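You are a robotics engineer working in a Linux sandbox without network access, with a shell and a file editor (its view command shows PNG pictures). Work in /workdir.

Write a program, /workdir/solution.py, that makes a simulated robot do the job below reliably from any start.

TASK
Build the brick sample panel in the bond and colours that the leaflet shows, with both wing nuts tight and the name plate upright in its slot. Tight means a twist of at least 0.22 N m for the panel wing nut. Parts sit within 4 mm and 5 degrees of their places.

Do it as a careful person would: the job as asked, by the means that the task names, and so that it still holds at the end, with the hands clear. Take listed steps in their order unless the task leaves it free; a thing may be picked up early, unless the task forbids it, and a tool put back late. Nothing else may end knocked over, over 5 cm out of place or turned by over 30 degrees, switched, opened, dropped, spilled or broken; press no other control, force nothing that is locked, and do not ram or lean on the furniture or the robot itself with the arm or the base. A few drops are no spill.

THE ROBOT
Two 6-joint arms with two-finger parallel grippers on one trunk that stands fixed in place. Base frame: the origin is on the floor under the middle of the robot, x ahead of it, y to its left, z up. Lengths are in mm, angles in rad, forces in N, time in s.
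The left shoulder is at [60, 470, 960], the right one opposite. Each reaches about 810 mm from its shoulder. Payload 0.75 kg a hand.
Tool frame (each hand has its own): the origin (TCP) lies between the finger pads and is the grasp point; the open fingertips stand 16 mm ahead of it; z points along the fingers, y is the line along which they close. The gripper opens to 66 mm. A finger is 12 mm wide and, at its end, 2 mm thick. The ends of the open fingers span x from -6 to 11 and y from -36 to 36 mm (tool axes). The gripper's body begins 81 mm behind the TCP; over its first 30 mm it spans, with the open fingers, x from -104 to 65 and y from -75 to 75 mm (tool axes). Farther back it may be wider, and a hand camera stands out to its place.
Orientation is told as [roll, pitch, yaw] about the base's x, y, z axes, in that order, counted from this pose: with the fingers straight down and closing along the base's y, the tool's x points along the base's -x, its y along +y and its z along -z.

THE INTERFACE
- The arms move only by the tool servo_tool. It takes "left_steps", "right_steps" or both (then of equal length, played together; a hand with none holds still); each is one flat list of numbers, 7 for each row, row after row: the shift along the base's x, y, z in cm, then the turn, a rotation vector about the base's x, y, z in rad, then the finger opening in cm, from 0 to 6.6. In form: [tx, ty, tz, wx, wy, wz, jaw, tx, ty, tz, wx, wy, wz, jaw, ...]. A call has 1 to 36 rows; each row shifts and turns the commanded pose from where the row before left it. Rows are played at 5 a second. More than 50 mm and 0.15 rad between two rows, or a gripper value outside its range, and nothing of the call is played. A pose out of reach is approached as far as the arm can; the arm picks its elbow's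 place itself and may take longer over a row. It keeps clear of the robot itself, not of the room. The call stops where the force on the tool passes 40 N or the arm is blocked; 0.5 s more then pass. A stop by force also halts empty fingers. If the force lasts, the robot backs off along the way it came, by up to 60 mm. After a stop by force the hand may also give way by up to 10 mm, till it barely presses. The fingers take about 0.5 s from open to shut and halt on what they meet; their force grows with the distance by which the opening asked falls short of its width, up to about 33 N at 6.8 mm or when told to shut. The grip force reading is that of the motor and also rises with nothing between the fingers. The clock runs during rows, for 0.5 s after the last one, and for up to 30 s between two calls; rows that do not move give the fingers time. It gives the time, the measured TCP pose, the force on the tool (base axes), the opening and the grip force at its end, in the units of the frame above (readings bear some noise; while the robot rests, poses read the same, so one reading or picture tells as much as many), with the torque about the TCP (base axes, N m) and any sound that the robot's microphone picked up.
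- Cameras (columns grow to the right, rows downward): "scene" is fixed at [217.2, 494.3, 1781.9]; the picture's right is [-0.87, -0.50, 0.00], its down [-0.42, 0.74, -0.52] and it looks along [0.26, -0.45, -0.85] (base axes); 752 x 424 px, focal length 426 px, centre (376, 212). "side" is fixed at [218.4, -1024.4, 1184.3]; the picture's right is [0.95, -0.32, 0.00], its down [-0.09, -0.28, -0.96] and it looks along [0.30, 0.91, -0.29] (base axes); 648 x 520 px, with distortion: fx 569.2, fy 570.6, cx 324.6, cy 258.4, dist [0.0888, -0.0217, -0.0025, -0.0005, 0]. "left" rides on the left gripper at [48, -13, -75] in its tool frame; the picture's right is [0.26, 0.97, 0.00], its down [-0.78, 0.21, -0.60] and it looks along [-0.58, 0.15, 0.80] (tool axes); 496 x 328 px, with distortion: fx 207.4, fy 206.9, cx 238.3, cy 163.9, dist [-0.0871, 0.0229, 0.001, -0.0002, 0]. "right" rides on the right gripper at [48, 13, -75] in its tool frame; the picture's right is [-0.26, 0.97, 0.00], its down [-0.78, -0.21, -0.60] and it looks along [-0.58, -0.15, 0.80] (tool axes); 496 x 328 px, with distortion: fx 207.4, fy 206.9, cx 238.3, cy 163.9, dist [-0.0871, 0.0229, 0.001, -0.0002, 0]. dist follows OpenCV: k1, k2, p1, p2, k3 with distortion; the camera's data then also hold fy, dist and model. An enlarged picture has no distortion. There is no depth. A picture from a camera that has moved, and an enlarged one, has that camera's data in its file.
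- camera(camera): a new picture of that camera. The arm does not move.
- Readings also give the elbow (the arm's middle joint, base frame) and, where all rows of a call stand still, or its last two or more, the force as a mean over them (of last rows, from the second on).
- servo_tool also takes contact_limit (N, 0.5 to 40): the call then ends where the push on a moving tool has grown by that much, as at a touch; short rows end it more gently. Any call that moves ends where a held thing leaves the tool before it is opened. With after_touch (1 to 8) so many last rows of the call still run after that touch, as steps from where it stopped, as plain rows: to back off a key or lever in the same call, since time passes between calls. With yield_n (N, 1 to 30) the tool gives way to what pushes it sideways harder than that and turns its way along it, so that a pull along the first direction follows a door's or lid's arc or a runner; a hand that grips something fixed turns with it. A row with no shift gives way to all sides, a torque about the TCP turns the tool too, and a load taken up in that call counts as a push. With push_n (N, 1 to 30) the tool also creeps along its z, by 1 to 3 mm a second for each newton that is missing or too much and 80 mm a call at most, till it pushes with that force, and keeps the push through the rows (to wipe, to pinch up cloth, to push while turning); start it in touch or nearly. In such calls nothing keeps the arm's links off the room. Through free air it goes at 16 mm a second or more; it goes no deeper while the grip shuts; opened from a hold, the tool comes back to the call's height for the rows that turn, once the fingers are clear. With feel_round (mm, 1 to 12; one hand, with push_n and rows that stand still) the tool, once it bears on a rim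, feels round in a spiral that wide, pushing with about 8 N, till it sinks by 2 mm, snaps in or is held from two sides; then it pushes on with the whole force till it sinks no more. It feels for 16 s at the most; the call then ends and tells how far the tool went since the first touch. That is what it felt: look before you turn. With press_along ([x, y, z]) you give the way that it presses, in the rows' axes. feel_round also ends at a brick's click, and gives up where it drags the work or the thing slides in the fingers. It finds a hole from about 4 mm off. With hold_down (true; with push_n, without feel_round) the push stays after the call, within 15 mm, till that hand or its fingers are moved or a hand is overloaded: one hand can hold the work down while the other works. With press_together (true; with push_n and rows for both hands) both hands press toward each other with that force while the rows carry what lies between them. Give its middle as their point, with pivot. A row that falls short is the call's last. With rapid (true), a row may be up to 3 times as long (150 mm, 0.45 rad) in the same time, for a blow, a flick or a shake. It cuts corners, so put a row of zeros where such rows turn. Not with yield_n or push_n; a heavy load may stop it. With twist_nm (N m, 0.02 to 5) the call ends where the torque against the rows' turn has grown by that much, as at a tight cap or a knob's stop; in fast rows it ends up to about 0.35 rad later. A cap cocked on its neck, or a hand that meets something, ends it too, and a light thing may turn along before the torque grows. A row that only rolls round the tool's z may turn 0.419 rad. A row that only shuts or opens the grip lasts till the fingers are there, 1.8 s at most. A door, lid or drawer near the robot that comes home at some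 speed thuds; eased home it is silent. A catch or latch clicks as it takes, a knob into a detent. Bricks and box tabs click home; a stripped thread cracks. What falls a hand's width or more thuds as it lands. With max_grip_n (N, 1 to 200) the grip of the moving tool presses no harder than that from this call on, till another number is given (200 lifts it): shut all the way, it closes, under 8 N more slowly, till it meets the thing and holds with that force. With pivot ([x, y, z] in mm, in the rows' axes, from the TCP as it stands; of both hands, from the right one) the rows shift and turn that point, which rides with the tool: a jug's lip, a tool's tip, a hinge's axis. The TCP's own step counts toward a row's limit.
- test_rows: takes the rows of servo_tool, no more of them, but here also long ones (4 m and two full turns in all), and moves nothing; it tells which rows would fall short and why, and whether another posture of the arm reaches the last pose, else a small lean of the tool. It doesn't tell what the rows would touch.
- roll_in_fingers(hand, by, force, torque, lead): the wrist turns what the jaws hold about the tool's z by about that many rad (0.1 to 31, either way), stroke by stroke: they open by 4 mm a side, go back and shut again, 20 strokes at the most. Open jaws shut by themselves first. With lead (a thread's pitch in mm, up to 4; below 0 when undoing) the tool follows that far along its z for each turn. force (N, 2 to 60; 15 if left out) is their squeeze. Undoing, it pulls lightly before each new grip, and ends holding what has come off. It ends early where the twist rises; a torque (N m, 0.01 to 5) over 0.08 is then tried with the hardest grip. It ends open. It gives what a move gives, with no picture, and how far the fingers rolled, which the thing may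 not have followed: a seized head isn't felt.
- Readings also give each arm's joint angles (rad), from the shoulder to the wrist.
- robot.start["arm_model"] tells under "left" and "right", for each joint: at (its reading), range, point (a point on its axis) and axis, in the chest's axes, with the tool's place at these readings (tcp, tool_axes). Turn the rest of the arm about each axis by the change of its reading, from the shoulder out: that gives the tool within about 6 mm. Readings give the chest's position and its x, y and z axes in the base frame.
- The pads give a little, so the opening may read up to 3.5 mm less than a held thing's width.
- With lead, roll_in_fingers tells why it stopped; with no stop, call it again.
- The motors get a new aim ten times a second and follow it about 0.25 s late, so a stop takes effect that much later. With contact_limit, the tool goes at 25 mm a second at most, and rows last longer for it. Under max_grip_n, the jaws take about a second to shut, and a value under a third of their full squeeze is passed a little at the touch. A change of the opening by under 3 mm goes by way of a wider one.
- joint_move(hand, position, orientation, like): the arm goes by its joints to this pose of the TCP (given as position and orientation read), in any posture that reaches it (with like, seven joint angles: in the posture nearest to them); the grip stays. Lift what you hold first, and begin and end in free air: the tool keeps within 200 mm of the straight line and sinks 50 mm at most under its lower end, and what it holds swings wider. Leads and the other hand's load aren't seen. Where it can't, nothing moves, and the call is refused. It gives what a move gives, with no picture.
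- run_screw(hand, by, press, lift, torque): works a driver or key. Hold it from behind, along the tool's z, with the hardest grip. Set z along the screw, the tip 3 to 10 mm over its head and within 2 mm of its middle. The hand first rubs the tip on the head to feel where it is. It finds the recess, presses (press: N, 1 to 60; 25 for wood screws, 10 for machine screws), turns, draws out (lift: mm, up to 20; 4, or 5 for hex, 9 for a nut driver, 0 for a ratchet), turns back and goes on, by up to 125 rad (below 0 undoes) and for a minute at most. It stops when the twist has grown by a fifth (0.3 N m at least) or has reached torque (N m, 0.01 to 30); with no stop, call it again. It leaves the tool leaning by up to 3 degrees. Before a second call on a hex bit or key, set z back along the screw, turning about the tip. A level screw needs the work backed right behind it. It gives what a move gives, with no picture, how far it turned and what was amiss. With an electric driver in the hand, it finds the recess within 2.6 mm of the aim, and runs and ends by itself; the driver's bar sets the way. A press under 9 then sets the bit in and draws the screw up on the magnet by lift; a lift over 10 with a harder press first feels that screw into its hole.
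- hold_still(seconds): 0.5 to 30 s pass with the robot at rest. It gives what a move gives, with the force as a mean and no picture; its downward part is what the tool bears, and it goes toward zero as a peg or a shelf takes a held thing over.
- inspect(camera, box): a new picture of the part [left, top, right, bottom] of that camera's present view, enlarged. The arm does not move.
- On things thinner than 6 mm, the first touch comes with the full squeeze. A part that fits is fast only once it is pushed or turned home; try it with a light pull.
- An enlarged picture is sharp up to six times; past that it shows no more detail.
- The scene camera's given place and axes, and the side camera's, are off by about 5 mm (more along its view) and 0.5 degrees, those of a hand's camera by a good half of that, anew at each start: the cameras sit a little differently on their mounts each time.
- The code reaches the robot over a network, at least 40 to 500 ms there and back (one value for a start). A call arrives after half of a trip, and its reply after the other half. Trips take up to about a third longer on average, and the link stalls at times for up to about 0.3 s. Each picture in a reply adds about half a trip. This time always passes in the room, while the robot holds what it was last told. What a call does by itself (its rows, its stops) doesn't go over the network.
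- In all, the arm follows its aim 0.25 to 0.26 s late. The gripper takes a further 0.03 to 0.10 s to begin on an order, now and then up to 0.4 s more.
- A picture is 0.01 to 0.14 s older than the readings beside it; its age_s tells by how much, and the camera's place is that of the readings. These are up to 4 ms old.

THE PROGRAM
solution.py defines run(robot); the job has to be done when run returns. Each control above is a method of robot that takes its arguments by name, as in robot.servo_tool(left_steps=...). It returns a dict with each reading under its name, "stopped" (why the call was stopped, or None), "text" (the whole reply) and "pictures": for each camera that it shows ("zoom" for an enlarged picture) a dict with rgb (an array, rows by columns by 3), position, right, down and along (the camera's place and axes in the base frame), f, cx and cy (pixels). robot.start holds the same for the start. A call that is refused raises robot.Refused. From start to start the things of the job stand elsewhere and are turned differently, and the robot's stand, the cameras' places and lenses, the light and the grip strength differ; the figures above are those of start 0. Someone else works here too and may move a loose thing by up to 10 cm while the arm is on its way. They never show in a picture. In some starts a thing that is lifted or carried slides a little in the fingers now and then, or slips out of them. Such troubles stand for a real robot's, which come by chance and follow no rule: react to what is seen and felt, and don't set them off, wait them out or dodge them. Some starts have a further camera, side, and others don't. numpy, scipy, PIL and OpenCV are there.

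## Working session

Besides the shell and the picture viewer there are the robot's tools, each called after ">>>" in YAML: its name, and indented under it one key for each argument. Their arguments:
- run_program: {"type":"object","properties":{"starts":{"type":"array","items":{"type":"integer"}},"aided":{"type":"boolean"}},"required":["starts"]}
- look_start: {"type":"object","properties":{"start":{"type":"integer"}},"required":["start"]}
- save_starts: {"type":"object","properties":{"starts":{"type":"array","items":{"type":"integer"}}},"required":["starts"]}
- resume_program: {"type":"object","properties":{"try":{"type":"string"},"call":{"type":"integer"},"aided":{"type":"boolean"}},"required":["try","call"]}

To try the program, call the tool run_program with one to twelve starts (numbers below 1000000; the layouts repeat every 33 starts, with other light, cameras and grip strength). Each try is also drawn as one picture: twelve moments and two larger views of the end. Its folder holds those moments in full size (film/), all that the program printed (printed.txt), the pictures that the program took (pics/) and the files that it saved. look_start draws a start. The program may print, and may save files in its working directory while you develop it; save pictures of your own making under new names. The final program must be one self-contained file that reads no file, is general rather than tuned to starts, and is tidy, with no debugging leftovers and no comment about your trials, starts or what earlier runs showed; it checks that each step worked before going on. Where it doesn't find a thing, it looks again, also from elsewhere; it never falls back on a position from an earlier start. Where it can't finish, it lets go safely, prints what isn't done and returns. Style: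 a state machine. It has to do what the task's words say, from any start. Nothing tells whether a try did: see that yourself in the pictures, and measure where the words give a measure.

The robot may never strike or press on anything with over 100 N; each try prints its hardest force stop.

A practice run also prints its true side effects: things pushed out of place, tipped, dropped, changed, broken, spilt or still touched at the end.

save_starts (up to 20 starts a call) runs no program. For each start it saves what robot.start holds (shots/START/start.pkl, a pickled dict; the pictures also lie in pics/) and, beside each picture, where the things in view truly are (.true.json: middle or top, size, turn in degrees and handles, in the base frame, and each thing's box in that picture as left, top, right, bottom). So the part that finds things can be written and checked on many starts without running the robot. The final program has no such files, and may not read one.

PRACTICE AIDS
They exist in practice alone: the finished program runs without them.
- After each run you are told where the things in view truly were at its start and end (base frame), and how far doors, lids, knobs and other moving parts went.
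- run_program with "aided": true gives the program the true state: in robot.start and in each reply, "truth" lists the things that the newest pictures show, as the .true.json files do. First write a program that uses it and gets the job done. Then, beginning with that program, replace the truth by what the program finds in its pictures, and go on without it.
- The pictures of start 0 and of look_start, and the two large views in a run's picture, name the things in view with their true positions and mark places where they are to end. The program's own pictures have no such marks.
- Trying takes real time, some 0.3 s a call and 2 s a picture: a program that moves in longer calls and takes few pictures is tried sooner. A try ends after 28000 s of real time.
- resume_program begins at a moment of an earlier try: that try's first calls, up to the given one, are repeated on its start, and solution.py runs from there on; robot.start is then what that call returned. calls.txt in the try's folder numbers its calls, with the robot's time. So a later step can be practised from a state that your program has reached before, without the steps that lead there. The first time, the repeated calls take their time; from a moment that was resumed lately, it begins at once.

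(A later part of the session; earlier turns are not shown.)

```bash
cd /workdir; cat src/30_vision.py src/40_world.py
```

```text
# Matching the models' edges to a picture
class View:
    """A picture with its lens. Normal coordinates are x / z and y / z in the camera's frame."""
    def __init__(self,picture):
        self.rgb=picture['rgb'].astype(np.float32); self.size=np.array(self.rgb.shape[1::-1])
        self.f=np.array([picture['f'],picture.get('fy',picture['f'])],float)
        self.centre=np.array([picture['cx'],picture['cy']],float)-0.5
        self.distortion=picture.get('dist')
        self.told=frame(axes(picture['along'],np.array(picture['down'])),picture['position'])
        self.low,self.high=(self.normal(np.array([[u,self.centre[1]],[self.centre[0],v]])).diagonal() for u,v in ((0,0),self.size))
    def pixel(self,n):
        if self.distortion is not None:
            k1,k2,p1,p2,k3=self.distortion[:5]; x,y=n[...,0],n[...,1]; r=x*x+y*y; gain=1+r*(k1+r*(k2+r*k3))
            n=np.stack([x*gain+2*p1*x*y+p2*(r+2*x*x),y*gain+p1*(r+2*y*y)+2*p2*x*y],-1)
        return n*self.f+self.centre
    def normal(self,pixels):
        n=(pixels-self.centre)/self.f
        for _ in range(0 if self.distortion is None else 12): n=n+(pixels-self.pixel(n))/self.f
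        return n
    def project(self,eye,points):
        X=(np.asarray(points,float)-eye[:3,3])@eye[:3,:3]
        return self.pixel(np.clip(X[...,:2]/np.maximum(X[...,2:],1e-3),-2,2))
    def rays(self,eye,pixels):
        n=self.normal(np.asarray(pixels,float)); return np.concatenate([n,np.ones(n.shape[:-1]+(1,))],-1)@eye[:3,:3].T
    def inside(self,pixels,margin=0): return ((pixels>=margin)&(pixels<=self.size-1-margin)).all(-1)
    def sample(self,pixels):
        count=pixels.size//2; grid=np.zeros((-(-max(count,1)//1024)*1024,2),np.float32); grid[:count]=pixels.reshape(-1,2)
        colours=cv2.remap(self.rgb,grid.reshape(-1,1024,2),None,cv2.INTER_LINEAR,borderMode=cv2.BORDER_REPLICATE)
        return colours.reshape(-1,3)[:count].reshape(pixels.shape[:-1]+(3,))

def cast(scene,origin,rays):
    """For each ray into a scene of (shape, pose) pairs: the depth, the paint and the number of what it hits first."""
    depth=np.full(len(rays),np.inf,np.float32); paint=np.full(len(rays),PAINT['unknown']); owner=np.full(len(rays),-1)
    rays=rays.astype(np.float32)
    for number,(shape,T) in enumerate(scene):
        start=((origin-T[:3,3])@T[:3,:3]).astype(np.float32); local=rays@T[:3,:3].astype(np.float32); local[local==0]=1e-9
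        t0,t1=(shape.low-start)/local,(shape.high-start)/local
        near_by=np.nonzero(np.maximum(np.minimum(t0,t1).max(1),0)<np.maximum(t0,t1).min(1))[0]
        if not len(near_by): continue
        planes=shape.planes.reshape(-1,4); slope=local[near_by]@planes[:,:3].T; slope[slope==0]=1e-9
        t=(-(planes[:,:3]@start+planes[:,3])/slope).reshape(len(near_by),-1,MOST_PLANES); slope=slope.reshape(t.shape)
        enter,leave=np.where(slope<0,t,-np.inf).max(2),np.where(slope>0,t,np.inf).min(2)
        enter[(enter>leave)|(enter<0)]=np.inf; first=enter.min(1); nearer=first<depth[near_by]; hit=near_by[nearer]
        depth[hit],paint[hit],owner[hit]=first[nearer],shape.paints[enter.argmin(1)[nearer]],number
    return depth,paint,owner

def edges_in_view(view,eye,scene,wanted):
    """The wanted things' edges that face the camera, cut to the picture: their table rows and their ends in the camera's frame."""
    table=[]
    for number in wanted:
        shape,T=scene[number]; E,R=shape.edges,T[:3,:3].T
        table.append(np.column_stack([apply(T,E[:,:3]),apply(T,E[:,3:6]),E[:,6:9]@R,E[:,9:12]@R,E[:,12:],np.full(len(E),number),np.arange(len(E))]))
    table=np.vstack(table); A,B,face1,face2,radius=table[:,:3],table[:,3:6],table[:,6:9],table[:,9:12],table[:,12]
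    to_eye=eye[:3,3]-A; across=unit(np.cross(B-A,to_eye)); ridge=unit(face1+face2)
    front1,front2,bar=(face1*to_eye).sum(1)>radius,(face2*to_eye).sum(1)>radius,(face1==face2).all(1)
    outline=across*np.where(bar,1,np.sign((across*ridge).sum(1)))[:,None]
    bulge=np.where((front1&front2&~bar)[:,None],ridge,outline)*radius[:,None]
    A,B=(A+bulge-eye[:3,3])@eye[:3,:3],(B+bulge-eye[:3,3])@eye[:3,:3]
    first,last=np.zeros(len(table)),np.ones(len(table))
    for wall in ([0,0,1,-15],[1,0,-view.low[0],0],[-1,0,view.high[0],0],[0,1,-view.low[1],0],[0,-1,view.high[1],0]):
        a,b=A@wall[:3]+wall[3],B@wall[:3]+wall[3]; t=a/np.where(a==b,1e-9,a-b)
        first=np.where(a<0,np.maximum(first,np.where(b<0,2,t)),first); last=np.where(b<0,np.minimum(last,t),last)
    keep=(front1|front2|bar)&(last>first)&(table[:,13]>0)
    return table[keep],(A+(B-A)*first[:,None])[keep],(A+(B-A)*last[:,None])[keep]

class Pieces:
    """Short visible pieces of the wanted things' edges, with the paints that the models have on their two sides."""
    def __init__(self,view,eye,scene,wanted,length=12):
        table,A,B=edges_in_view(view,eye,scene,wanted)
        a,b=A[:,:2]/A[:,2:],B[:,:2]/B[:,2:]; size=norm(b-a)*view.f[0]
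        count=np.where(size>1.5,np.maximum(1,np.round(size/length)),0).astype(int); e=np.repeat(np.arange(len(table)),count)
        along=(np.arange(len(e))-np.repeat(np.cumsum(count)-count,count)+0.5)/count[e]
        middle=a[e]+(b-a)[e]*along[:,None]; half=(b-a)[e]/count[e,None]*0.4; z=1/((1-along)/A[e,2]+along/B[e,2])
        across=unit(np.column_stack([-half[:,1],half[:,0]])); aside=2*across/view.f[0]
        probes=np.stack([middle-half,middle+half,middle-aside,middle+aside]).reshape(-1,2)
        depth,paint,owner=(found.reshape(4,-1) for found in cast(scene,eye[:3,3],np.column_stack([probes,np.ones(len(probes))])@eye[:3,:3].T))
        slack=2+np.abs(z*z*(1/B[e,2]-1/A[e,2]))/count[e]*0.5+0.01*z; foreign=owner[2:]!=table[e,16]
        sides=np.where(table[e,14:15]>=0,table[e,14:16],paint[2:].T).astype(int)
        keep=(depth[:2]>z-slack).all(0)&view.inside(view.pixel(middle),3)&~(sides==PAINT['black']).all(1)
        keep&=~(foreign&((paint[2:]==PAINT['black'])|(depth[2:]<0.9*z-slack-12))).any(0)
        self.view,self.eye,self.middle,self.half,self.across,self.sides=view,eye,middle[keep],half[keep],across[keep],sides[keep]
        self.depth,self.owner,self.edge=z[keep],table[e,16][keep].astype(int),table[e,17][keep].astype(int)
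        self.weight=(table[e,13]*np.minimum(1,size[e]/count[e]/length)**0.5)[keep]
        self.points=apply(eye,np.column_stack([self.middle,np.ones(len(self.depth))])*self.depth[:,None])
    def __len__(self): return len(self.depth)
    def response(self,centre=np.zeros(3)):
        """By how many pixels each piece moves across itself for a small shift and turn about centre."""
        push=np.column_stack([self.across,-(self.across*self.middle).sum(1)])*self.view.f[0]/self.depth[:,None]@self.eye[:3,:3].T
        return np.hstack([push,np.cross(self.points-centre,push)])
    def steps(self,reach,count):
        """The best fitting steps in colour across each piece: their offsets in pixels and their merits."""
        view=self.view; offsets=np.arange(-reach-4,reach+5)
        across=offsets[:,None,None]*self.across[:,None,None]/view.f[0]
        pixels=view.pixel(self.middle[:,None,None]+across+np.linspace(-1,1,5)[:,None]*self.half[:,None,None])
        profile=view.sample(pixels).mean(2); slope=gaussian_filter1d(profile,0.9,axis=1,order=1); level=gaussian_filter1d(profile,4,axis=1)+15
        light=(slope*unit(level)).sum(-1); strength=np.sqrt(light**2+9*norm(slope-light[...,None]*unit(level))**2)/norm(level)
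        shades=tints(np.log(profile+10)); seen=shades[:,6:-2]-shades[:,2:-6]
        expected=tints(LOG_COLOURS[self.sides[:,1]]-LOG_COLOURS[self.sides[:,0]])
        unknown=(self.sides==PAINT['unknown']).any(1)&(self.sides!=PAINT['black']).all(1)
        sure=np.where(unknown,0,np.clip(norm(expected)/0.25-0.3,0,1))[:,None]
        fit=sure*np.clip(1.1*(unit(seen)*unit(expected)[:,None]).sum(-1)+0.2,0.03,1)+(1-sure)*0.6
        a,b,c=strength[:,3:-5],strength[:,4:-4],strength[:,5:-3]
        peak=(b>a)&(b>=c)&view.inside(pixels[:,4:-4,2],1)
        merit=peak*fit*b*b/(b*b+0.03**2)*(0.7+0.3*np.minimum(b/0.15,1))
        at=offsets[4:-4]+np.clip(0.5*(a-c)/np.minimum(a-2*b+c,-1e-9),-0.5,0.5); best=np.argsort(-merit,axis=1)[:,:count]
        return np.take_along_axis(at,best,1),np.take_along_axis(merit,best,1)

def tints(log_colour):
    """A log colour as its brightness, which counts less, and two tints."""
    return np.stack([0.45*log_colour.mean(-1),log_colour[...,0]-log_colour[...,1],log_colour[...,1]-log_colour[...,2]],-1)
def matches(at,merit,moved=0.,width=0.9):
    """How well each piece lies on a step after it has moved."""
    return (merit*np.exp(-0.5*((at-np.asarray(moved)[...,None])/width)**2)).max(-1)
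def fit(J,at,merit,weight,prior,widths,starts=1):
    """The x, unit normal about prior, that moves the pieces by J x onto steps, and its information matrix."""
    size=J.shape[1]; X=np.zeros((1,size))
    if starts>1:
        random=np.random.default_rng(0)
        X=np.vstack([X,prior+random.standard_normal((60*starts,size))*random.uniform(0.3,1.3,(60*starts,1))])
        reach=int(np.abs(at).max())+3; some=random.random(len(J))<250/len(J)
        table=matches(at[some],merit[some],np.arange(-reach,reach+1.)[:,None],widths[0]); table=(table-table.mean(0))*weight[some]
        score=table[np.clip(np.rint(X@J[some].T).astype(int)+reach,0,2*reach),np.arange(some.sum())].sum(1)
        X=X[np.r_[0,np.argsort(-score)[:starts-1]]]
    for width in widths:
        miss=at-(X@J.T)[:,:,None]; share=merit*np.exp(-0.5*(miss/width)**2); total=share.sum(2)
        gain=weight/(total+0.12)/(width**2+0.3)/3
        information=(J.T*(total*gain)[:,None])@J+np.eye(size)
        X=X+np.linalg.solve(information,(((share*miss).sum(2)*gain)@J+prior-X)[...,None])[...,0]
    best=np.argmax(matches(at,merit,X@J.T,max(widths[-1],0.9))@weight-0.5*norm(X-prior)**2)
    return X[best],information[best]
# What is known about the room
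class Trouble(Exception):
    """A step did not work out."""

class Body:
    """A thing or a camera at an uncertain pose in its parent's frame, or in the base frame if it has no parent."""
    def __init__(self,world,kind,offset,doubt=None,parent=None):
        self.world,self.kind,self.offset,self.parent=world,kind,offset,parent
        self.slot=None if doubt is None else world.reserve(doubt); self.match=None
    @property
    def shape(self): return shape_of(self.kind)
    @property
    def local(self):
        if self.slot is None: return self.offset
        error=self.world.mean[self.slot]; return self.offset@frame(rotation(error[3:]),error[:3])
    @property
    def pose(self): return self.local if self.parent is None else self.parent.pose@self.local
    def jacobian(self):
        J=np.zeros((6,len(self.world.mean))) if self.parent is None else self.parent.jacobian()
        if self.slot is not None: J[:,self.slot]=adjoint(self.pose)
        return J
    def put(self,pose,doubt,parent=None):
        """Takes the thing to be at this pose in the base frame, and to ride with parent from now on."""
        self.parent,self.offset=parent,pose if parent is None else inverse(parent.pose)@pose
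        self.world.forget(self.slot,0,doubt)
    def loosen(self,doubt): self.world.forget(self.slot,1,doubt)

def doubt_of(shift,turn):
    """Standard deviations along and about a body's own axes, given in mm and degrees."""
    return np.r_[np.broadcast_to(shift,3),np.broadcast_to(turn,3)*DEG]
def lying(shift,turn): return doubt_of((shift,shift,0.15),(0.1,0.03,turn))

class World:
    """The robot's last readings and a Kalman filter over the errors of the arms, the cameras and the things."""
    def __init__(self,robot):
        self.robot,self.readings=robot,robot.start
        self.mean,self.cov,self.things=np.zeros(0),np.zeros((0,0)),[]
        self.lenses={name:View(picture) for name,picture in robot.start['pictures'].items()}
        self.hands={name:Hand(self,name) for name in SIDE}
        self.cameras={name:self.hands[name].camera if name in SIDE else Body(self,'camera',lens.told,doubt_of((5,5,8),0.5)) for name,lens in self.lenses.items()}
    def call(self,control,**arguments):
        reply=getattr(self.robot,control)(**arguments)
        if 'left_position' in reply: self.readings=reply
        dbg.called(self,control,arguments,reply)
        return reply
    def reserve(self,doubt):
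        slot=slice(len(self.mean),len(self.mean)+len(doubt))
        self.mean,self.cov=np.pad(self.mean,(0,len(doubt))),np.pad(self.cov,(0,len(doubt)))
        self.forget(slot,0,doubt)
        return slot
    def forget(self,slot,keep,doubt):
        self.mean[slot]*=keep; self.cov[slot]*=keep; self.cov[:,slot]*=keep; self.cov[slot,slot]+=np.diag(np.square(doubt))
    def add(self,kind,pose,doubt,parent=None):
        self.things.append(Body(self,kind,pose,doubt,parent)); return self.things[-1]
    def bodies(self): return self.things+[part for hand in self.hands.values() for part in hand.parts()]
    def scene(self): return [(body.shape,body.pose) for body in self.bodies()]
    def picture(self,name,at=None,span=None):
        """A camera's picture; given a point and a span in mm, it is enlarged to about that much around the point."""
        lens,eye=self.lenses[name],self.cameras[name].pose
        zoom=1 if at is None else min(6,lens.size[1]*norm(at-eye[:3,3])/lens.f[1]/span)
        if zoom<1.2: return View(self.call('camera',camera=name)['pictures'][name])
        half=lens.size/zoom/2; middle=np.clip(lens.project(eye,at),half,lens.size-half)
        return View(self.call('inspect',camera=name,box=[int(v) for v in np.r_[middle-half,middle+half]])['pictures']['zoom'])
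    def look(self,name,at=None,span=None):
        view=self.picture(name,at,span); self.learn(name,view); return view
    def learn(self,name,view,only=None):
        """Corrects the filter by a picture and notes in each thing's match how well it lies on the picture's edges."""
        camera,bodies=self.cameras[name],self.bodies()
        for hand in self.hands.values(): hand.drift()
        for thing in self.things:
            if thing.slot is not None: thing.loosen(doubt_of(0.05,0.01))
        wanted=[i for i,body in enumerate(bodies) if (body in only if only else not body.kind.startswith('finger') or body.parent.free())]
        start,root=self.mean.copy(),np.linalg.cholesky(self.cov+1e-13*np.eye(len(self.mean))); x=np.zeros(len(start))
        quality,information=0.,None
        for widths in (None,[2,1.5,1.2,1,0.8],[1.2,0.9,0.7,0.7]):
            pieces=Pieces(view,camera.pose,self.scene(),wanted)
            if len(pieces)<6: break
            response,J,eye=pieces.response(),np.zeros((len(pieces),len(x))),camera.jacobian()
            for i in set(pieces.owner): J[pieces.owner==i]=response[pieces.owner==i]@((bodies[i].jacobian()-eye)@root)
            if widths is None:
                spread=np.percentile(norm(J),90); at,merit=pieces.steps(int(np.clip(2.5*spread+3,6,50)),8)
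                main=np.linalg.svd(J,full_matrices=False)[2][:18]
                step=fit(J@main.T,at,merit,pieces.weight,np.zeros(len(main)),[2.5,2.5,2,2,1.6,1.3,1],20 if spread>2.5 else 4)[0]@main
            else:
                at,merit=pieces.steps(6,3); step,information=fit(J,at,merit,pieces.weight,-x,widths)
            x=x+step; self.mean=start+root@x; match=matches(at,merit,J@step); quality=np.average(match,weights=pieces.weight)
        for thing in self.things: thing.match=None
        if information is None or quality<0.25: self.mean=start
        else:
            self.cov=root@np.linalg.solve(information,root.T); self.cov=(self.cov+self.cov.T)/2
            for i in set(pieces.owner):
                own=pieces.owner==i
                if own.sum()>=6: bodies[i].match=np.average(match[own],weights=pieces.weight[own])
        dbg.learnt(self,name,view,start,quality,len(pieces),norm(x))
        return quality
    def obstacles(self,hand,ignore=()):
        """The planes of all solids that a hand must keep clear of."""
        planes=[]
        for thing in self.things:
            if thing.parent is not hand and thing not in ignore: planes.append(thing.shape.planes@inverse(thing.pose))
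        return np.vstack(planes).astype(np.float32)
```

```bash
cd /workdir; cat src/50_hand.py
```

```text
# An arm with its gripper
ARM_DOUBT=DEG*np.r_[1.1,0.7,0.9,2.5,1.6,3.5,0.03,0.08,0.3,0.4,0.4,0.25,0.25,0.25]
POSTURE_DOUBT=DEG*np.array([0.07,0.09,0.11,0.2,0.2,0.25])
OPEN=66.
DROOP=np.array([0,0.0029,0.0011,0.01,0.008,0.008])
SAG=np.array([0,0.006,0.005,0.025,0.012,0.02])
STICKING=np.array([0.0021,0.002,0.0015,0.0025,0.004,0.002])
STICKING_PER_NM=np.array([0,0.0018,0.0013,0.005,0.002,0])
JOINT_MARGIN=np.array([0,0.03,0.12,0.1,0.1,0.1])

class Hand:
    """Moves are given as true tool poses; the joints' errors and their friction are allowed for here."""
    def __init__(self,world,name):
        self.world,self.name,self.side=world,name,SIDE[name]
        self.stand=Body(world,'stand',np.eye(4),doubt_of(1,0.08)); self.stand.offset=frame(p=shoulder(self.side))
        self.slot=world.reserve(np.r_[ARM_DOUBT,POSTURE_DOUBT])
        self.camera=Body(world,'camera',camera_mount(self.side),doubt_of(2.7,0.28),self)
        self.fingers=[Body(world,'finger '+sign,np.eye(4),None,self) for sign in '-+']; self.body=Body(world,'gripper',np.eye(4),None,self)
        self.load,self.jaw,self.aim,self.seen_at=0.,OPEN,self.q,self.q
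        self.lag=np.tile([0.,1.,1.,1.],(6,1)); self.lag_cov=np.tile(np.diag([0.002,0.2,0.3,0.2])**2,(6,1,1)); self.known=None
    def reading(self,key): return self.world.readings[self.name+'_'+key]
    @property
    def q(self): return np.delete(np.array(self.reading('joint angles'),float),2)
    @property
    def gap(self): return self.reading('finger_gap')
    @property
    def held(self): return next((thing for thing in self.world.things if thing.parent is self),None)
    def free(self): return self.held is None and abs(self.gap-self.jaw)<1
    def error_terms(self,q):
        """The joints' errors are offsets, give under load, play and a part that changes with the posture."""
        torque=gravity(self.side,q,self.load)
        return np.hstack([np.eye(6),np.diag(torque-[0,7.5,3.8,0,0,0])[:,1:],np.diag(np.tanh(torque/0.05))[:,3:],np.eye(6)])
    def pose_at(self,q):
        return self.stand.pose@shifted(chain(self.side,q+self.error_terms(q)@self.world.mean[self.slot])[0],-shoulder(self.side))
    @property
    def pose(self):
        key=(self.world.readings['time'],self.load,self.world.mean[self.stand.slot.start:self.slot.stop].tobytes())
        if self.known is None or self.known[0]!=key: self.known=key,self.pose_at(self.q)
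        return self.known[1]
    def jacobian(self):
        terms=self.error_terms(self.q); _,directions,points=chain(self.side,self.q+terms@self.world.mean[self.slot])
        J=self.stand.jacobian(); J[:,self.slot]=np.hstack([np.cross(points,directions),directions]).T@terms
        return J
    def drift(self):
        """Lets the part of the errors that changes with the posture fade after a move."""
        moved=np.abs(self.q-self.seen_at).max(); keep=np.exp(-moved/0.3); self.seen_at=self.q
        self.world.forget(slice(self.slot.stop-6,self.slot.stop),keep,np.sqrt(POSTURE_DOUBT**2*(1-keep**2)+(0.04*DEG)**2*(moved>0)))
    def parts(self):
        for finger,k in zip(self.fingers,(-1,1)): finger.offset=frame(p=k*self.gap/2*EY)
        points=chain(self.side,self.q)[2]
        limbs=[Body(self.world,'limb',frame(axes(b-a,np.cross(b-a,EZ)+1e-6*EY),a)) for a,b in (points[1:3],points[2:4])]
        return self.fingers+[self.body]+limbs
    def joints_for(self,T):
        """The joint readings at which the tool is truly at T, or None if it cannot get there."""
        nominal=shifted(inverse(self.stand.pose)@T,shoulder(self.side)); exact=joint_angles(self.side,nominal)
        if np.isnan(exact).any(): return None
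        q=exact-self.error_terms(exact)@self.world.mean[self.slot]; q=exact-self.error_terms(q)@self.world.mean[self.slot]
        return q if (q>JOINT_LOW).all() and (q<JOINT_HIGH).all() else None
    def balls(self,qs,gap=None,bare=False):
        """Balls (x, y, z, radius) that fill the arm, the gripper and, unless bare, what it holds, for each posture."""
        held=None if bare else self.held; gap=self.gap if held is not None else self.jaw if gap is None else gap
        own=[self.body.shape.balls]+[finger.shape.balls+[0,k*gap/2,0,0] for finger,k in zip(self.fingers,(-1,1))]
        if held is not None: own.append(np.column_stack([apply(held.local,held.shape.balls[:,:3]),held.shape.balls[:,3]]))
        own=np.vstack(own); errors=self.error_terms(qs[len(qs)//2])@self.world.mean[self.slot]; result=[]
        for q in qs:
            T,_,points=chain(self.side,q+errors)
            limbs=np.vstack([np.linspace(points[1],points[2],5)[2:],np.linspace(points[2],points[3],9)[1:]])
            result.append(np.vstack([np.column_stack([apply(T,own[:,:3]),own[:,3]]),np.column_stack([limbs,np.full(len(limbs),35)])]))
        return np.array(result,np.float32)
    def clearance(self,qs,gap=None,ignore=(),alone=False):
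        """The room that is left around the arm at each posture; alone leaves out the other arm and what is held."""
        planes,balls=self.world.obstacles(self,ignore),self.balls(qs,gap,alone); room=[]
        other=self.other.balls([self.other.q])[0]
        for own in balls:
            outside=(np.einsum('bi,hpi->phb',own[:,:3],planes[:,:,:3],optimize=True)+planes[:,:,3].T[:,:,None]).max(0)
            room.append((outside-own[:,3]).min())
            if not alone: room[-1]=min(room[-1],(cdist(own[:,:3],other[:,:3])-own[:,3:]-other[:,3]).min())
        return np.array(room)
    def room_at(self,poses,gap,ignore=()):
        """The least room around the bare arm at these tool poses; -inf if one is not well within reach."""
        qs=[]
        for T in poses:
            q=self.joints_for(T)
            if q is None or (q<JOINT_LOW+JOINT_MARGIN).any() or (q>JOINT_HIGH-JOINT_MARGIN).any() or qs and np.abs(q-qs[-1]).max()>2: return -np.inf
            qs.append(q)
        return self.clearance(qs,gap,ignore,True).min()
    @property
    def other(self): return self.world.hands['right' if self.side>0 else 'left']
    def lag_terms(self,q):
        """What makes a joint trail its aim: an offset, the arm's weight, the load and the friction."""
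        own,loaded=gravity(self.side,q,0),gravity(self.side,q,self.load)
        return np.column_stack([np.ones(6),-DROOP*own,-SAG*(loaded-own),STICKING+STICKING_PER_NM*np.abs(loaded)])
    def friction(self,q):
        """How far each joint's aim must lead it: a part that holds the weight and a part for the direction."""
        terms=self.lag_terms(q)*self.lag; return terms[:,:3].sum(1),terms[:,3]
    def aims(self,qs):
        """The aims that take the joints through these readings against their friction, and the joints' last directions."""
        aims,last,direction=[],self.q,None
        for q in qs:
            hold,stick=self.friction(q)
            if direction is None: direction=np.clip((self.aim-last-hold)/stick,-0.5,0.5)
            moving=np.abs(q-last)>0.0012; direction=np.where(moving,np.sign(q-last),direction)
            if not aims: aims.append(last+hold+0.8*direction*stick)
            last=np.where(moving,q,last); aims.append(last+hold+direction*stick)
        return aims,direction
    def rows(self,aims,jaws):
        rows,A=[],chain(self.side,self.aim)[0]
        for aim,jaw in zip(aims,jaws):
            B=chain(self.side,aim)[0]; d=difference(A,B); count=int(max(1,np.ceil(norm(d[:3])/49.5),np.ceil(norm(d[3:])/0.149))); A=B
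            rows+=[[float(v) for v in np.r_[d[:3]/10/count,d[3:]/count,np.clip(jaw,0,OPEN)/10]]]*count
        return rows
    def send(self,aims,jaws,**options):
        """Plays aims; returns why the robot stopped or fell short, or None."""
        rows=self.rows(aims,jaws); self.aim,self.jaw=aims[-1],jaws[-1]
        for first in range(0,len(rows),36):
            reply=self.world.call('servo_tool',**{self.name+'_steps':sum(rows[first:first+36],[])},**options)
            why=reply['stopped'] or next((key for key in reply if 'out of reach' in key),None)
            if why:
                self.aim=self.q; return why
        return None
    def play(self,qs,jaw=None,touch=False,**options):
        """Takes the joints through these readings; unless the tool is to touch something, the result teaches the friction."""
        start=self.q; aims,direction=self.aims(qs); jaws=np.broadcast_to(self.jaw if jaw is None else jaw,len(qs))
        why=self.send(aims,np.r_[self.jaw if np.ndim(jaw) else jaws[0],jaws],**options)
        dbg.played(self,start,qs,direction,touch,why)
        if not why and not touch: self.learn_friction(start,direction)
        return why
    def learn_friction(self,start,direction):
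        terms=self.lag_terms(self.q); terms[:,3]*=direction; miss=self.aim-self.q-(terms*self.lag).sum(1)
        self.lag_cov+=np.diag([0.0004+0.001*min(1,np.abs(self.q-start).max()),0.005,0.01,0.01])**2
        for j in np.nonzero(np.abs(direction)==1)[0]:
            if abs(self.q[j]-start[j])>0.001 or miss[j]*direction[j]>0:
                P=self.lag_cov[j]; gain=P@terms[j]/(terms[j]@P@terms[j]+0.002**2)
                self.lag[j]+=gain*np.clip(miss[j],-0.012,0.012); self.lag_cov[j]=P-np.outer(gain,terms[j]@P)
    def path(self,poses,step=30,turn=0.12):
        """Joint readings along straight lines through these poses."""
        qs,A=[self.q],self.pose
        for B in poses:
            for T in between(A,B,step,turn):
                q=self.joints_for(T)
                if q is None or np.abs(q-qs[-1]).max()>1.5: raise Trouble(f'the {self.name} hand cannot reach a pose')
                qs+=list(np.linspace(qs[-1],q,int(np.abs(q-qs[-1]).max()/0.2)+2)[1:])
            A=B
        return qs[1:]
    def move(self,*poses,step=30,turn=0.12,**options): return self.play(self.path(poses,step,turn),**options)
    def sweep(self,corners,step):
        """Rows along straight lines in joint space, with a soft start and end."""
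        legs=[max(np.abs(b-a).max()/0.17,*(norm(difference(*(chain(self.side,a+(b-a)*t)[0] for t in ts)).reshape(2,3))*2/[step,0.135] )) for a,b in zip(corners,corners[1:]) for ts in [(0.25,0.75)]]
        marks=np.r_[0,np.cumsum(legs)]; count=int(np.ceil(marks[-1]))+1
        t=np.cumsum(np.r_[0.5,np.ones(count-2),0.5] if count>1 else [1.]); t*=marks[-1]/t[-1]
        return list(np.column_stack([np.interp(t,marks,angles) for angles in np.array(corners).T]))
    def route(self,goal,gap=None,step=45,ignore=()):
        """A clear way to these joint readings, direct or by poses that are raised and drawn back; None if there is none."""
        start=self.q; ends=[self.pose,self.pose_at(goal)]; room=self.clearance([start,goal],gap,ignore)
        random,ways=np.random.default_rng(1),[[]]
        for _ in range(150):
            rise=random.uniform(0,1)**2
            offsets=random.uniform([-0.8,-0.5,0.2],[0.1,0.5,1],(2,3))*(30+330*rise)
            vias=[self.joints_for(shifted(T,d)) for T,d in zip(ends,offsets) if random.random()<0.8]
            if vias and all(q is not None for q in vias): ways.append(vias)
        for qs in sorted((self.sweep([start,*vias,goal],step) for vias in ways),key=len):
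            fine=[q for a,b in zip([start]+qs,qs) for q in np.linspace(a,b,4)[1:]]
            tips=np.array([chain(self.side,q)[0][:3,3] for q in [start]+fine])
            needed=np.minimum(np.minimum(room[0]+0.15*norm(tips[1:]-tips[0]),room[1]+0.15*norm(tips[1:]-tips[-1]))-2,25)
            if all((self.clearance(fine[k::3],gap,ignore)>=needed[k::3]).all() for k in (2,0,1)): return qs
        return None
    def travel(self,T,jaw=None,step=45,ignore=()):
        goal=self.joints_for(T); qs=None if goal is None else self.route(goal,jaw,step,ignore)
        if qs is None: raise Trouble(f'the {self.name} hand finds no clear way')
        why=self.play(qs,jaw)
        if why: raise Trouble(why)
    def settle(self,target,points=((0,0,0),),tolerance=1.,tries=4):
        """Corrects the tool till these points of its frame lie within tolerance of where the target pose has them."""
        for _ in range(tries):
            if (np.abs(apply(self.pose,points)-apply(target,points))<=tolerance).all(): return True
            self.move(target)
        return (np.abs(apply(self.pose,points)-apply(target,points))<=tolerance).all()
    def grip(self,jaw,rows=1,**options): return self.send([self.aim]*rows,[jaw]*rows,**options)
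    def rest(self):
        """Puts the aims where they press on nothing."""
        return self.send([self.q+self.friction(self.q)[0]],[self.jaw])
    def take_over(self):
        """Makes the robot's commanded pose known, by a joint move to where the tool is."""
        self.aim=self.q; T=chain(self.side,self.aim)[0]; angles=Rotation.from_matrix(T[:3,:3]@DOWN).as_euler('xyz')
        self.world.call('joint_move',hand=self.name,position=T[:3,3].tolist(),orientation=angles.tolist(),like=self.reading('joint angles'))
```

```bash
cd /workdir; cat src/60_moves.py src/70_slips.py; cat dev.py lib.py; cat solution.py
```

```text
# Poses and looks that the skills share
def pointing(azimuth,lean,roll=0.):
    """The tool's axes when it leans from straight down toward an azimuth; without roll it closes level, its camera below."""
    return rz(azimuth)@ry(-lean)@DOWN@rz(roll)
def tool_with(R,local,point):
    """The tool pose with axes R that has this point of the tool's frame at a point of the base frame."""
    return frame(R,point-R@np.array(local,float))
def back(T,distance): return T@frame(p=-distance*EZ)
FINGERTIP=np.array([(TIP_X0+TIP_X1)/2,0,TIP_Z])
def shows(hand,T,points):
    """How badly a shut hand at tool pose T sees these points: the share that is hidden or near the picture's rim."""
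    lens,eye=hand.world.lenses[hand.name],T@hand.camera.local
    around=(np.reshape(points,(-1,1,3))+np.vstack([10*np.eye(3),-10*np.eye(3)])).reshape(-1,3); rays=around-eye[:3,3]
    scene=[(finger.shape,T) for finger in hand.fingers]+[(body.shape,body.pose) for body in hand.world.things]
    hidden=cast(scene,eye[:3,3],rays)[0]<1-40/norm(rays)
    return np.mean(hidden|~lens.inside(lens.project(eye,around),20))
def viewpoint(hand,points,wish,keep_off):
    """A clear tool pose with the camera near the place wish and with a free view of these points."""
    random,options,rated=np.random.default_rng(2),[],[]
    for _ in range(600):
        eye=wish+random.normal(0,random.uniform(5,60),3); sight=unit(np.reshape(points,(-1,3)).mean(0)-eye)
        R=pointing(np.arctan2(sight[1],sight[0])+random.normal(0,0.5),np.arccos(-sight[2])+random.normal(0,0.5),random.normal(0,0.5)+random.choice([0,1.57,-1.57]))
        T=tool_with(R,hand.camera.local[:3,3],eye)
        q=hand.joints_for(T) if (R@hand.camera.local[:3,2])@sight>0.8 else None
        if q is not None: options.append((norm(eye-wish)/50+0.5*np.abs(q-hand.q).max()+2*max(0,0.35-q[4]),len(options),T,q))
    for cost,_,T,q in sorted(options):
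        if rated and cost>min(rated)[0]: break
        cost+=6*shows(hand,T,points)
        if (not rated or cost<min(rated)[0]) and hand.clearance([q],0)[0]>25 and not in_the_way(hand,keep_off,q): rated.append((cost,len(rated),T))
    if not rated: raise Trouble(f'the {hand.name} hand finds no place to look from')
    return min(rated)[2]
MASS={'full':0.42,'half':0.21,'rail':0.25,'plate':0.03,'nut':0.03}
def middle_of(thing): return apply(thing.pose,(thing.shape.low+thing.shape.high)/2)
def home(hand): return frame(pointing(-0.5*hand.side,0.3,-hand.side*np.pi/2+0.5*hand.side),[330,350*hand.side,1030])
def in_the_way(hand,balls,q=None):
    own=hand.balls([hand.q if q is None else q])[0]
    return min((cdist(own[:,:3],posture[:,:3])-own[:,3:]-posture[:,3]).min() for posture in balls)<30
def room_needed(hand,poses): return hand.balls([q for q in map(hand.joints_for,poses) if q is not None])
def make_room(hand,poses):
    """Sends the other hand home if it is near these poses."""
    if in_the_way(hand.other,room_needed(hand,poses)): hand.other.travel(home(hand.other))
def watch(hand,points,wish,keep_off):
    """Brings a hand's camera near the place wish, with a free view of these points, unless it is as good as there."""
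    if norm(hand.camera.pose[:3,3]-wish)>100 or hand.jaw or shows(hand,hand.pose,points)>0.15 or in_the_way(hand,keep_off):
        hand.travel(viewpoint(hand,points,wish,keep_off),0)
def take(hand,thing,axis,doubt):
    """Notes that a thing rides with the hand, squared up by the pads that close along this axis of the thing."""
    local=inverse(hand.pose)@thing.pose; normal=local[:3,axis]*np.sign(local[1,axis])
    touch=FINGERTIP-8*EZ; local=turned(local,rotation(unit(np.cross(normal,EY))*np.arccos(min(1,normal[1]))),touch)
    local[1,3]-=apply(local,(thing.shape.low+thing.shape.high)/2)[1]
    thing.put(hand.pose@local,doubt,hand); hand.load=MASS[thing.kind.split()[0]]
def let_go(hand,pose,doubt,parent=None):
    hand.held.put(pose,doubt,parent); hand.load=0.
def pick(hand,thing,grip,jaw,width,doubt):
    """Grips a thing across its x axis, with the tool at the pose grip of the thing's frame."""
    world=hand.world; make_room(hand,[thing.pose@grip,back(thing.pose@grip,80)])
    hand.travel(back(thing.pose@grip,75),jaw); world.look(hand.name); dbg.true(thing,'seen')
    hand.move(back(thing.pose@grip,33),step=25); world.look(hand.name)
    hand.settle(back(thing.pose@grip,33),tolerance=1.2); dbg.state(hand,'above')
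    hand.move(thing.pose@grip,step=15); hand.settle(thing.pose@grip,tolerance=1.5,tries=1); dbg.say('miss',difference(thing.pose@grip,hand.pose)[:3])
    hand.grip(0); dbg.state(hand,'shut')
    if abs(hand.gap+1-width)>3: raise Trouble(f'the {thing.kind} is not between the fingers')
    take(hand,thing,0,doubt)
# Laying a slip. The panel is too far away to set one down upright: it lands leaning, on its near lower edge,
# and the near finger then stands it up.
SLIP_DEPTH,SLIP_JAW=25.,31.
RAISING_JAWS=np.array([26,26,30,30,34,34,34,34,34,34.])
def top_grip(height,depth,tilt,camera_side,along=0.):
    """The tool's pose in a thing's frame when it closes across the thing from above, tilted along it."""
    return tool_with(rx(tilt)@rz(-camera_side*np.pi/2)@DOWN,FINGERTIP,np.array([0,along,height-depth]))
def leaning(seat,lean,x,y=0.,z=0.):
    """A slip's pose when it leans toward the robot and has its near lower edge at x, y, z from its seat."""
    return seat@frame(ry(-lean),(x,y,z))@frame(p=SLIP_THICK/2*EX)
def raising(seat,grip,lean,more):
    """Tool poses in which the near fingertip stands a leaning slip up, while the tool leans more.

    The fingertip slides up the slip's face, so that its friction holds the slip's foot back against the lip.
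    """
    corner=np.array([TIP_X0 if grip[2,0]>0 else TIP_X1,0,TIP_Z]); _,y,z=apply(grip,corner); poses=[]
    for part,jaw in zip(np.linspace(0,1,len(RAISING_JAWS)),RAISING_JAWS):
        R=(leaning(seat,lean+more*part,0)@grip)[:3,:3]; height=z+(SLIP_HEIGHT-11-z)*part**0.7
        point=apply(leaning(seat,(lean+3*DEG)*(1-part)+3*DEG*part,-10),[-SLIP_THICK/2,y,height])
        poses.append(tool_with(R,corner-np.sign(grip[0,1])*jaw/2*EY,point))
    return poses
def ways_to_lay(hand,seat,grip):
    """The leans at which a slip that is held in this grip can be landed and stood up, the least first."""
    for lean,more in itertools.product(np.arange(30,61,3)*DEG,(0,7*DEG,14*DEG)):
        steps=raising(seat,grip,lean,more); landing=[leaning(seat,lean,-6,0,z)@grip for z in (72,30,0)]
        room=hand.room_at([steps[-1],steps[4],back(steps[-1],40)],RAISING_JAWS[-1])
        if room>5 and hand.room_at(landing,SLIP_THICK+8)>5: yield lean,more,room
def grips_to_lay(hand,seat):
    """Grips in which a slip can be laid on its seat, the best first."""
    rated=[]
    for tilt,camera_side in itertools.product(np.array([0,10,20,30])*DEG,(1,-1)):
        grip=top_grip(SLIP_HEIGHT,SLIP_DEPTH,-hand.side*tilt,-hand.side*camera_side)
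        costs=[lean/DEG+0.5*more/DEG-min(room,20)-3*camera_side+0.15*tilt/DEG for lean,more,room in itertools.islice(ways_to_lay(hand,seat,grip),5)]
        if costs: rated.append((min(costs),len(rated),grip))
    return [grip for _,_,grip in sorted(rated)]
def lay(hand,seat,toward,aside):
    """Lays the held slip: it comes down aside by so much from its seat and then slides along toward +y or -y."""
    world,slip=hand.world,hand.held
    def grip(): return inverse(slip.local)
    def at(x,y,z): return leaning(seat(),lean,x,toward*y,z)@grip()
    def look():
        world.look(hand.other.name,middle,1.2*FULL); world.look(hand.name)
    if (hand.pose[:3,:3]@slip.local[:3,:3])[2,2]<0.5: raise Trouble('the slip is held askew')
    ways=list(itertools.islice(ways_to_lay(hand,seat(),grip()),6))
    lean,more,room=min(ways,key=lambda way:way[0]/DEG+0.5*way[1]/DEG-min(way[2],20)); dbg.say('lean',lean/DEG,more/DEG,room)
    middle=apply(seat(),[-15,0,40])
    watch(hand.other,middle+[[0,y,z] for y in (slip.shape.low[1],0,slip.shape.high[1]) for z in (0,60)],middle+[-190,-170*hand.side,150],room_needed(hand,[at(-6,0,z) for z in (0,72,140)]))
    hand.travel(at(-6,-aside,72)); look(); dbg.true(slip,'hover')
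    hand.settle(at(-6,-aside,72),tolerance=1.2,tries=2)
    hand.move(at(-6,-aside,10),step=15,touch=True); look(); dbg.true(slip,'low'); dbg.state(hand)
    why=hand.move(at(-6,-aside,4),at(-7,-aside,-1),at(-9,2,-3),at(-12,3,-4),step=4,touch=True); dbg.state(hand,why)
    look(); dbg.true(slip,'landed'); dbg.say('edge',apply(inverse(seat())@slip.pose,[[-10,-50,0],[-10,50,0]]))
    steps=raising(seat(),grip(),lean,more); let_go(hand,seat(),doubt_of((2,1.5,1),(0.3,6,0.4)),world.base)
    hand.rest(); hand.grip(RAISING_JAWS[0],2); dbg.snap(world,hand.other.name,middle,FULL); dbg.true(slip,'open')
    hand.play([hand.joints_for(T) for T in steps[1:]],RAISING_JAWS[1:],touch=True); dbg.say('miss',difference(steps[-1],hand.pose)[:3]); dbg.snap(world,hand.other.name,middle,FULL); dbg.true(slip,'raised')
    hand.move(back(hand.pose,45),step=20); look(); dbg.true(slip,'stood'); dbg.say('rel',difference(seat(),slip.pose)*[1,1,1,57,57,57],slip.match)
import lib,pickle,time,glob,json,os,traceback
from lib import *
np.set_printoptions(precision=2,suppress=True,linewidth=220)
def f1(a,n=1): return '['+' '.join(f'{v:.{n}f}' for v in np.ravel(a))+']'
class Log:
    def __init__(s,n=0,pics=True): s.f=open('log.txt','w'); s.n=n; s.k=0; s.rec=[]; s.truth=None; s.t=0; s.pics=pics; s.t0=time.time(); s.pic=None; s.w=None
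    def say(s,*a): print(f'#{s.n} {s.t:.0f}s',*[f1(x) if isinstance(x,np.ndarray) else round(x,2) if isinstance(x,float) else x for x in a],file=s.f,flush=True)
    def called(s,w,c,a,r):
        s.n+=1; s.t=r.get('time',s.t); s.w=w
        if r.get('truth'): s.truth=r['truth']
        for p in r.get('pictures',{}).values(): s.pic=p
        extra=[l for l in r['text'].split('\n') if not l.startswith(('time','left_','right_','chest','pictures','truth','left joints','right joints','taken','stops so')) and 'an f, cx' not in l]
        if extra: s.say('TEXT',str(extra)[:260])
    def keep(s,w,name,view,tag=''):
        d=dict(view=view.__dict__|{'rgb':view.rgb.astype(np.uint8)},cam=name,tag=tag,eye=w.cameras[name].pose,scene=[(b.kind,b.pose) for b in w.bodies()],truth=s.truth,
            r={a:b for a,b in w.readings.items() if a not in('pictures','text','arm_model','truth')},n=s.n,load={h:w.hands[h].load for h in SIDE})
        pickle.dump(d,open(f'shot{s.k:03d}.pkl','wb')); s.k+=1; return s.k-1
    def learnt(s,w,name,view,start,quality,n,size):
        k=s.keep(w,name,view); now=w.mean; B=[w.hands[h] for h in SIDE if h==name]+[t for t in w.things if t.parent in w.hands.values()]
        after=[b.pose for b in B]; w.mean=start; before=[b.pose for b in B]; w.mean=now
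        s.say('look',k,name,f'q{quality:.2f} n{n} x{size:.1f}',*[f"{getattr(b,'kind','hand')}{f1(difference(a,c)[:3])}{f1(difference(a,c)[3:]/DEG)}"+(f' m{b.match:.2f}' if getattr(b,'match',None) is not None else '') for b,a,c in zip(B,before,after)])
    def played(s,h,start,qs,direction,touch,why):
        s.rec.append(dict(h=h.name,start=start,goal=qs[-1],q=h.q,aim=h.aim,d=direction,touch=touch,why=why,load=h.load,n=len(qs),F=h.reading('force'),M=h.reading('wrist_torque'),lag=h.lag.copy()))
    def snap(s,w,name,at=None,span=None,tag=''): s.say('snap',s.keep(w,name,w.picture(name,None if at is None else np.array(at,float),span),tag),name,tag)
    def state(s,h,tag=''): s.say(tag,h.name,h.pose[:3,3],'q',f1(h.q,2),'F',f1(h.reading('force')),'M',f1(h.reading('wrist_torque'),2),'gap',h.gap,h.reading('gripper_force'))
    def true(s,thing,tag=''):
        c=apply(thing.pose,(thing.shape.low+thing.shape.high)/2); name={'full':'brick slip','half':'half brick slip','rail':'joint rail','plate':'name plate','nut':'panel wing nut'}[thing.kind.split()[0]]
        t=min([t for t in s.truth or [] if t['name']==name],key=lambda t:norm(t['centre']-c),default=None)
        s.say(tag,thing.kind,'est',c,f'yaw {yaw_of(thing.pose)/DEG:.1f} tilt {tilt_of(thing.pose)/DEG:.1f}',*(('| true',f1(t['centre'],0),wrap(t['yaw']+90,180),t['tilt']) if t and norm(t['centre']-c)<120 else ()))
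    def mark(s,obj,tag=''):
        w=getattr(obj,'world',obj); keep=w.robot,w.readings; w.robot=None; w.readings={a:b for a,b in w.readings.items() if a!='pictures'}
        pickle.dump(obj,open(f'state{s.n:04d}.pkl','wb')); w.robot,w.readings=keep; s.say('MARK',tag,f'real {time.time()-s.t0:.0f}s')
    def close(s): pickle.dump(s.rec,open('rec.pkl','wb'))
def restore(robot,run,n):
    obj=pickle.load(open(glob.glob(f'/workdir/runs/{run}*/state{n:04d}.pkl')[0],'rb')); w=getattr(obj,'world',obj); w.robot=robot
    if 'left_position' in robot.start: w.readings=robot.start
    dbg.to.n=n; return obj
def session(robot,f):
    dbg.to=Log(); dbg.to.truth=robot.start.get('truth')
    try: f(robot)
    except Exception: dbg.say(traceback.format_exc()[-1500:])
    finally: dbg.close()
def populate(w,truth,doubt=1.0):
    pl=[t for t in truth if t['name']=='name plate'][0]['centre']; B=place(pl[0]-20,pl[1]-335,740)
    w.base=w.add('base',B,lying(0.3,0.03)); w.add('surroundings',np.eye(4),None,w.base); rank={}
    for t in sorted(truth,key=lambda t:t['centre'][0]):
        T=place(*t['centre'][:2],740,np.radians(t['yaw']+90)); left=t['centre'][1]>0; d=lying(0.4*doubt,0.35*doubt)
        if t['name']=='brick slip':
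            k=rank[left]=rank.get(left,-1)+1; w.add('full '+(['buff','brown','brown'],['brown','red','brown'])[left][k],T,d)
        if t['name']=='half brick slip': w.add('half '+('red' if left else 'buff'),T,d)
        if t['name']=='joint rail': w.add('rail',T,d)
        if t['name']=='name plate': w.add('holder',T,d); w.add('plate',shifted(T,5*EZ),d)
        if t['name']=='panel wing nut': w.add('nut',T,d)
def begin(robot):
    w=World(robot); populate(w,robot.start['truth'])
    for h in w.hands.values(): w.learn(h.name,w.lenses[h.name],h.fingers)
    for n in w.lenses: w.learn(n,w.lenses[n])
    for h in w.hands.values(): h.take_over()
    return w,w.hands['left'],w.hands['right']
def last(k=-1): return sorted(glob.glob('/workdir/runs/*'))[k]
def rundir(run): return last() if run=='-' else glob.glob(f'/workdir/runs/{run}*')[0]
def load(run,i):
    d=pickle.load(open(f'{rundir(run)}/shot{i:03d}.pkl','rb')); v=View.__new__(View); v.__dict__.update(d['view']); v.rgb=v.rgb.astype(np.float32); d['view']=v; return d
def draw(view,eye,scene,scale=1.5,edges=True,gain=1,black=False):
    im=cv2.resize(np.clip(view.rgb[:,:,::-1]*gain,0,255).astype(np.uint8),None,fx=scale,fy=scale,interpolation=cv2.INTER_CUBIC if scale>1 else cv2.INTER_AREA)
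    if edges:
        p=Pieces(view,eye,scene,range(len(scene)))
        if len(p):
            for n,h,k in zip(p.middle,p.half,matches(*p.steps(4,3))):
                a,b=[tuple((((view.pixel(n+s*h*0.6)+0.5)*scale-0.5)*16).astype(int)) for s in (-1,1)]
                cv2.line(im,a,b,(0,255,0) if k>0.25 else (255,0,255),1,cv2.LINE_AA,4)
    if black:
        px=np.mgrid[2:view.size[0]:6,2:view.size[1]:6].reshape(2,-1).T; k=cast(scene,eye[:3,3],view.rays(eye,px))[1]
        for kind,col in (('black',(0,128,255)),('paper',(255,128,0))):
            for q in px[k==PAINT[kind]]: cv2.circle(im,tuple((q*scale).astype(int)),1,col,-1)
    return im
class Fake:
    """offline robot that only has a start"""
    def __init__(s,n): s.start=pickle.load(open(f'/workdir/shots/{n}/start.pkl','rb')); s.truth=[]; seen=set(); [ (s.truth.append(t),seen.add(str(t['centre']))) for f in sorted(glob.glob(f'/workdir/shots/{n}/pics/*.true.json')) for t in json.load(open(f))['things'] if str(t['centre']) not in seen]
"""development loader: all parts of src in one namespace, with the logging hooks"""
import glob as _g
class _Quiet:
    def __getattr__(self,k): return lambda *a,**k: None
class _Dbg:
    to=_Quiet()
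    def __getattr__(self,k): return getattr(self.to,k)
dbg=_Dbg()
for _f in sorted(_g.glob('/workdir/src/*.py')): exec(compile(open(_f).read(),_f,'exec'),globals())
import sys; sys.path.insert(0,'/workdir')
from dev import *
def run(robot): session(robot,test)
def test(robot):
    w=restore(robot,'019',25); L,R=w.hands['left'],w.hands['right']; h=R; y=-(ROD_Y-4-FULL/2)+6
    seat=lambda:w.base.pose@place(0,y,CHANNEL_FLOOR); lean=41*DEG; slip=[t for t in w.things if t.kind=='full brown' and t.parent is w.base][0]
    end=apply(seat(),[-12,FULL/2,25]); T0=h.pose
    def rep(tag):
        w.picture('left',end,150); t=[t for t in dbg.truth if t['name']=='brick slip' and abs(t['centre'][0]-660)<50][0]; a=t['tilt']*DEG; piv=t["centre"][0]-670-10*np.cos(a)+28.5*np.sin(a)
        P=leaning(seat(),a,piv,t['centre'][1]-seat()[1,3]); dbg.say(tag,f'tilt {t["tilt"]} piv {piv:.1f} z {t["centre"][2]-754-10*np.sin(a)-28.5*np.cos(a):.1f} gap {h.gap} tip',apply(inverse(P)@h.pose,FINGERTIP-h.gap/2*EY)); return piv
    def jaws(*js,**o): h.send([h.aim]*len(js),list(js),**o)
    for name,f in (('28',lambda:jaws(28,28)),('ramp',lambda:jaws(5,10,14,17,18,19,20,21,22,23,24,25,26)),('26',lambda:jaws(26,26)),('34',lambda:jaws(34,34)),('soft26',lambda:(jaws(0,0,0,max_grip_n=3),rep('soft'),jaws(26,26,max_grip_n=200))),('20',lambda:jaws(19.9,19.9)),('23.5',lambda:jaws(23.5,23.5))):
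        f(); piv=rep(name+' -->'); h.load=0.1
        h.move(shifted(T0,(piv+9.5)*EX),jaw=max(h.jaw,25),touch=True); h.grip(0); h.load=0.4
        h.move(shifted(h.pose,5*EZ),shifted(T0,[2,0,4]),shifted(T0,[0,0,-2]),shifted(T0,[-1,0,-4]),touch=True); h.load=0.1; h.rest(); rep('      again')
```

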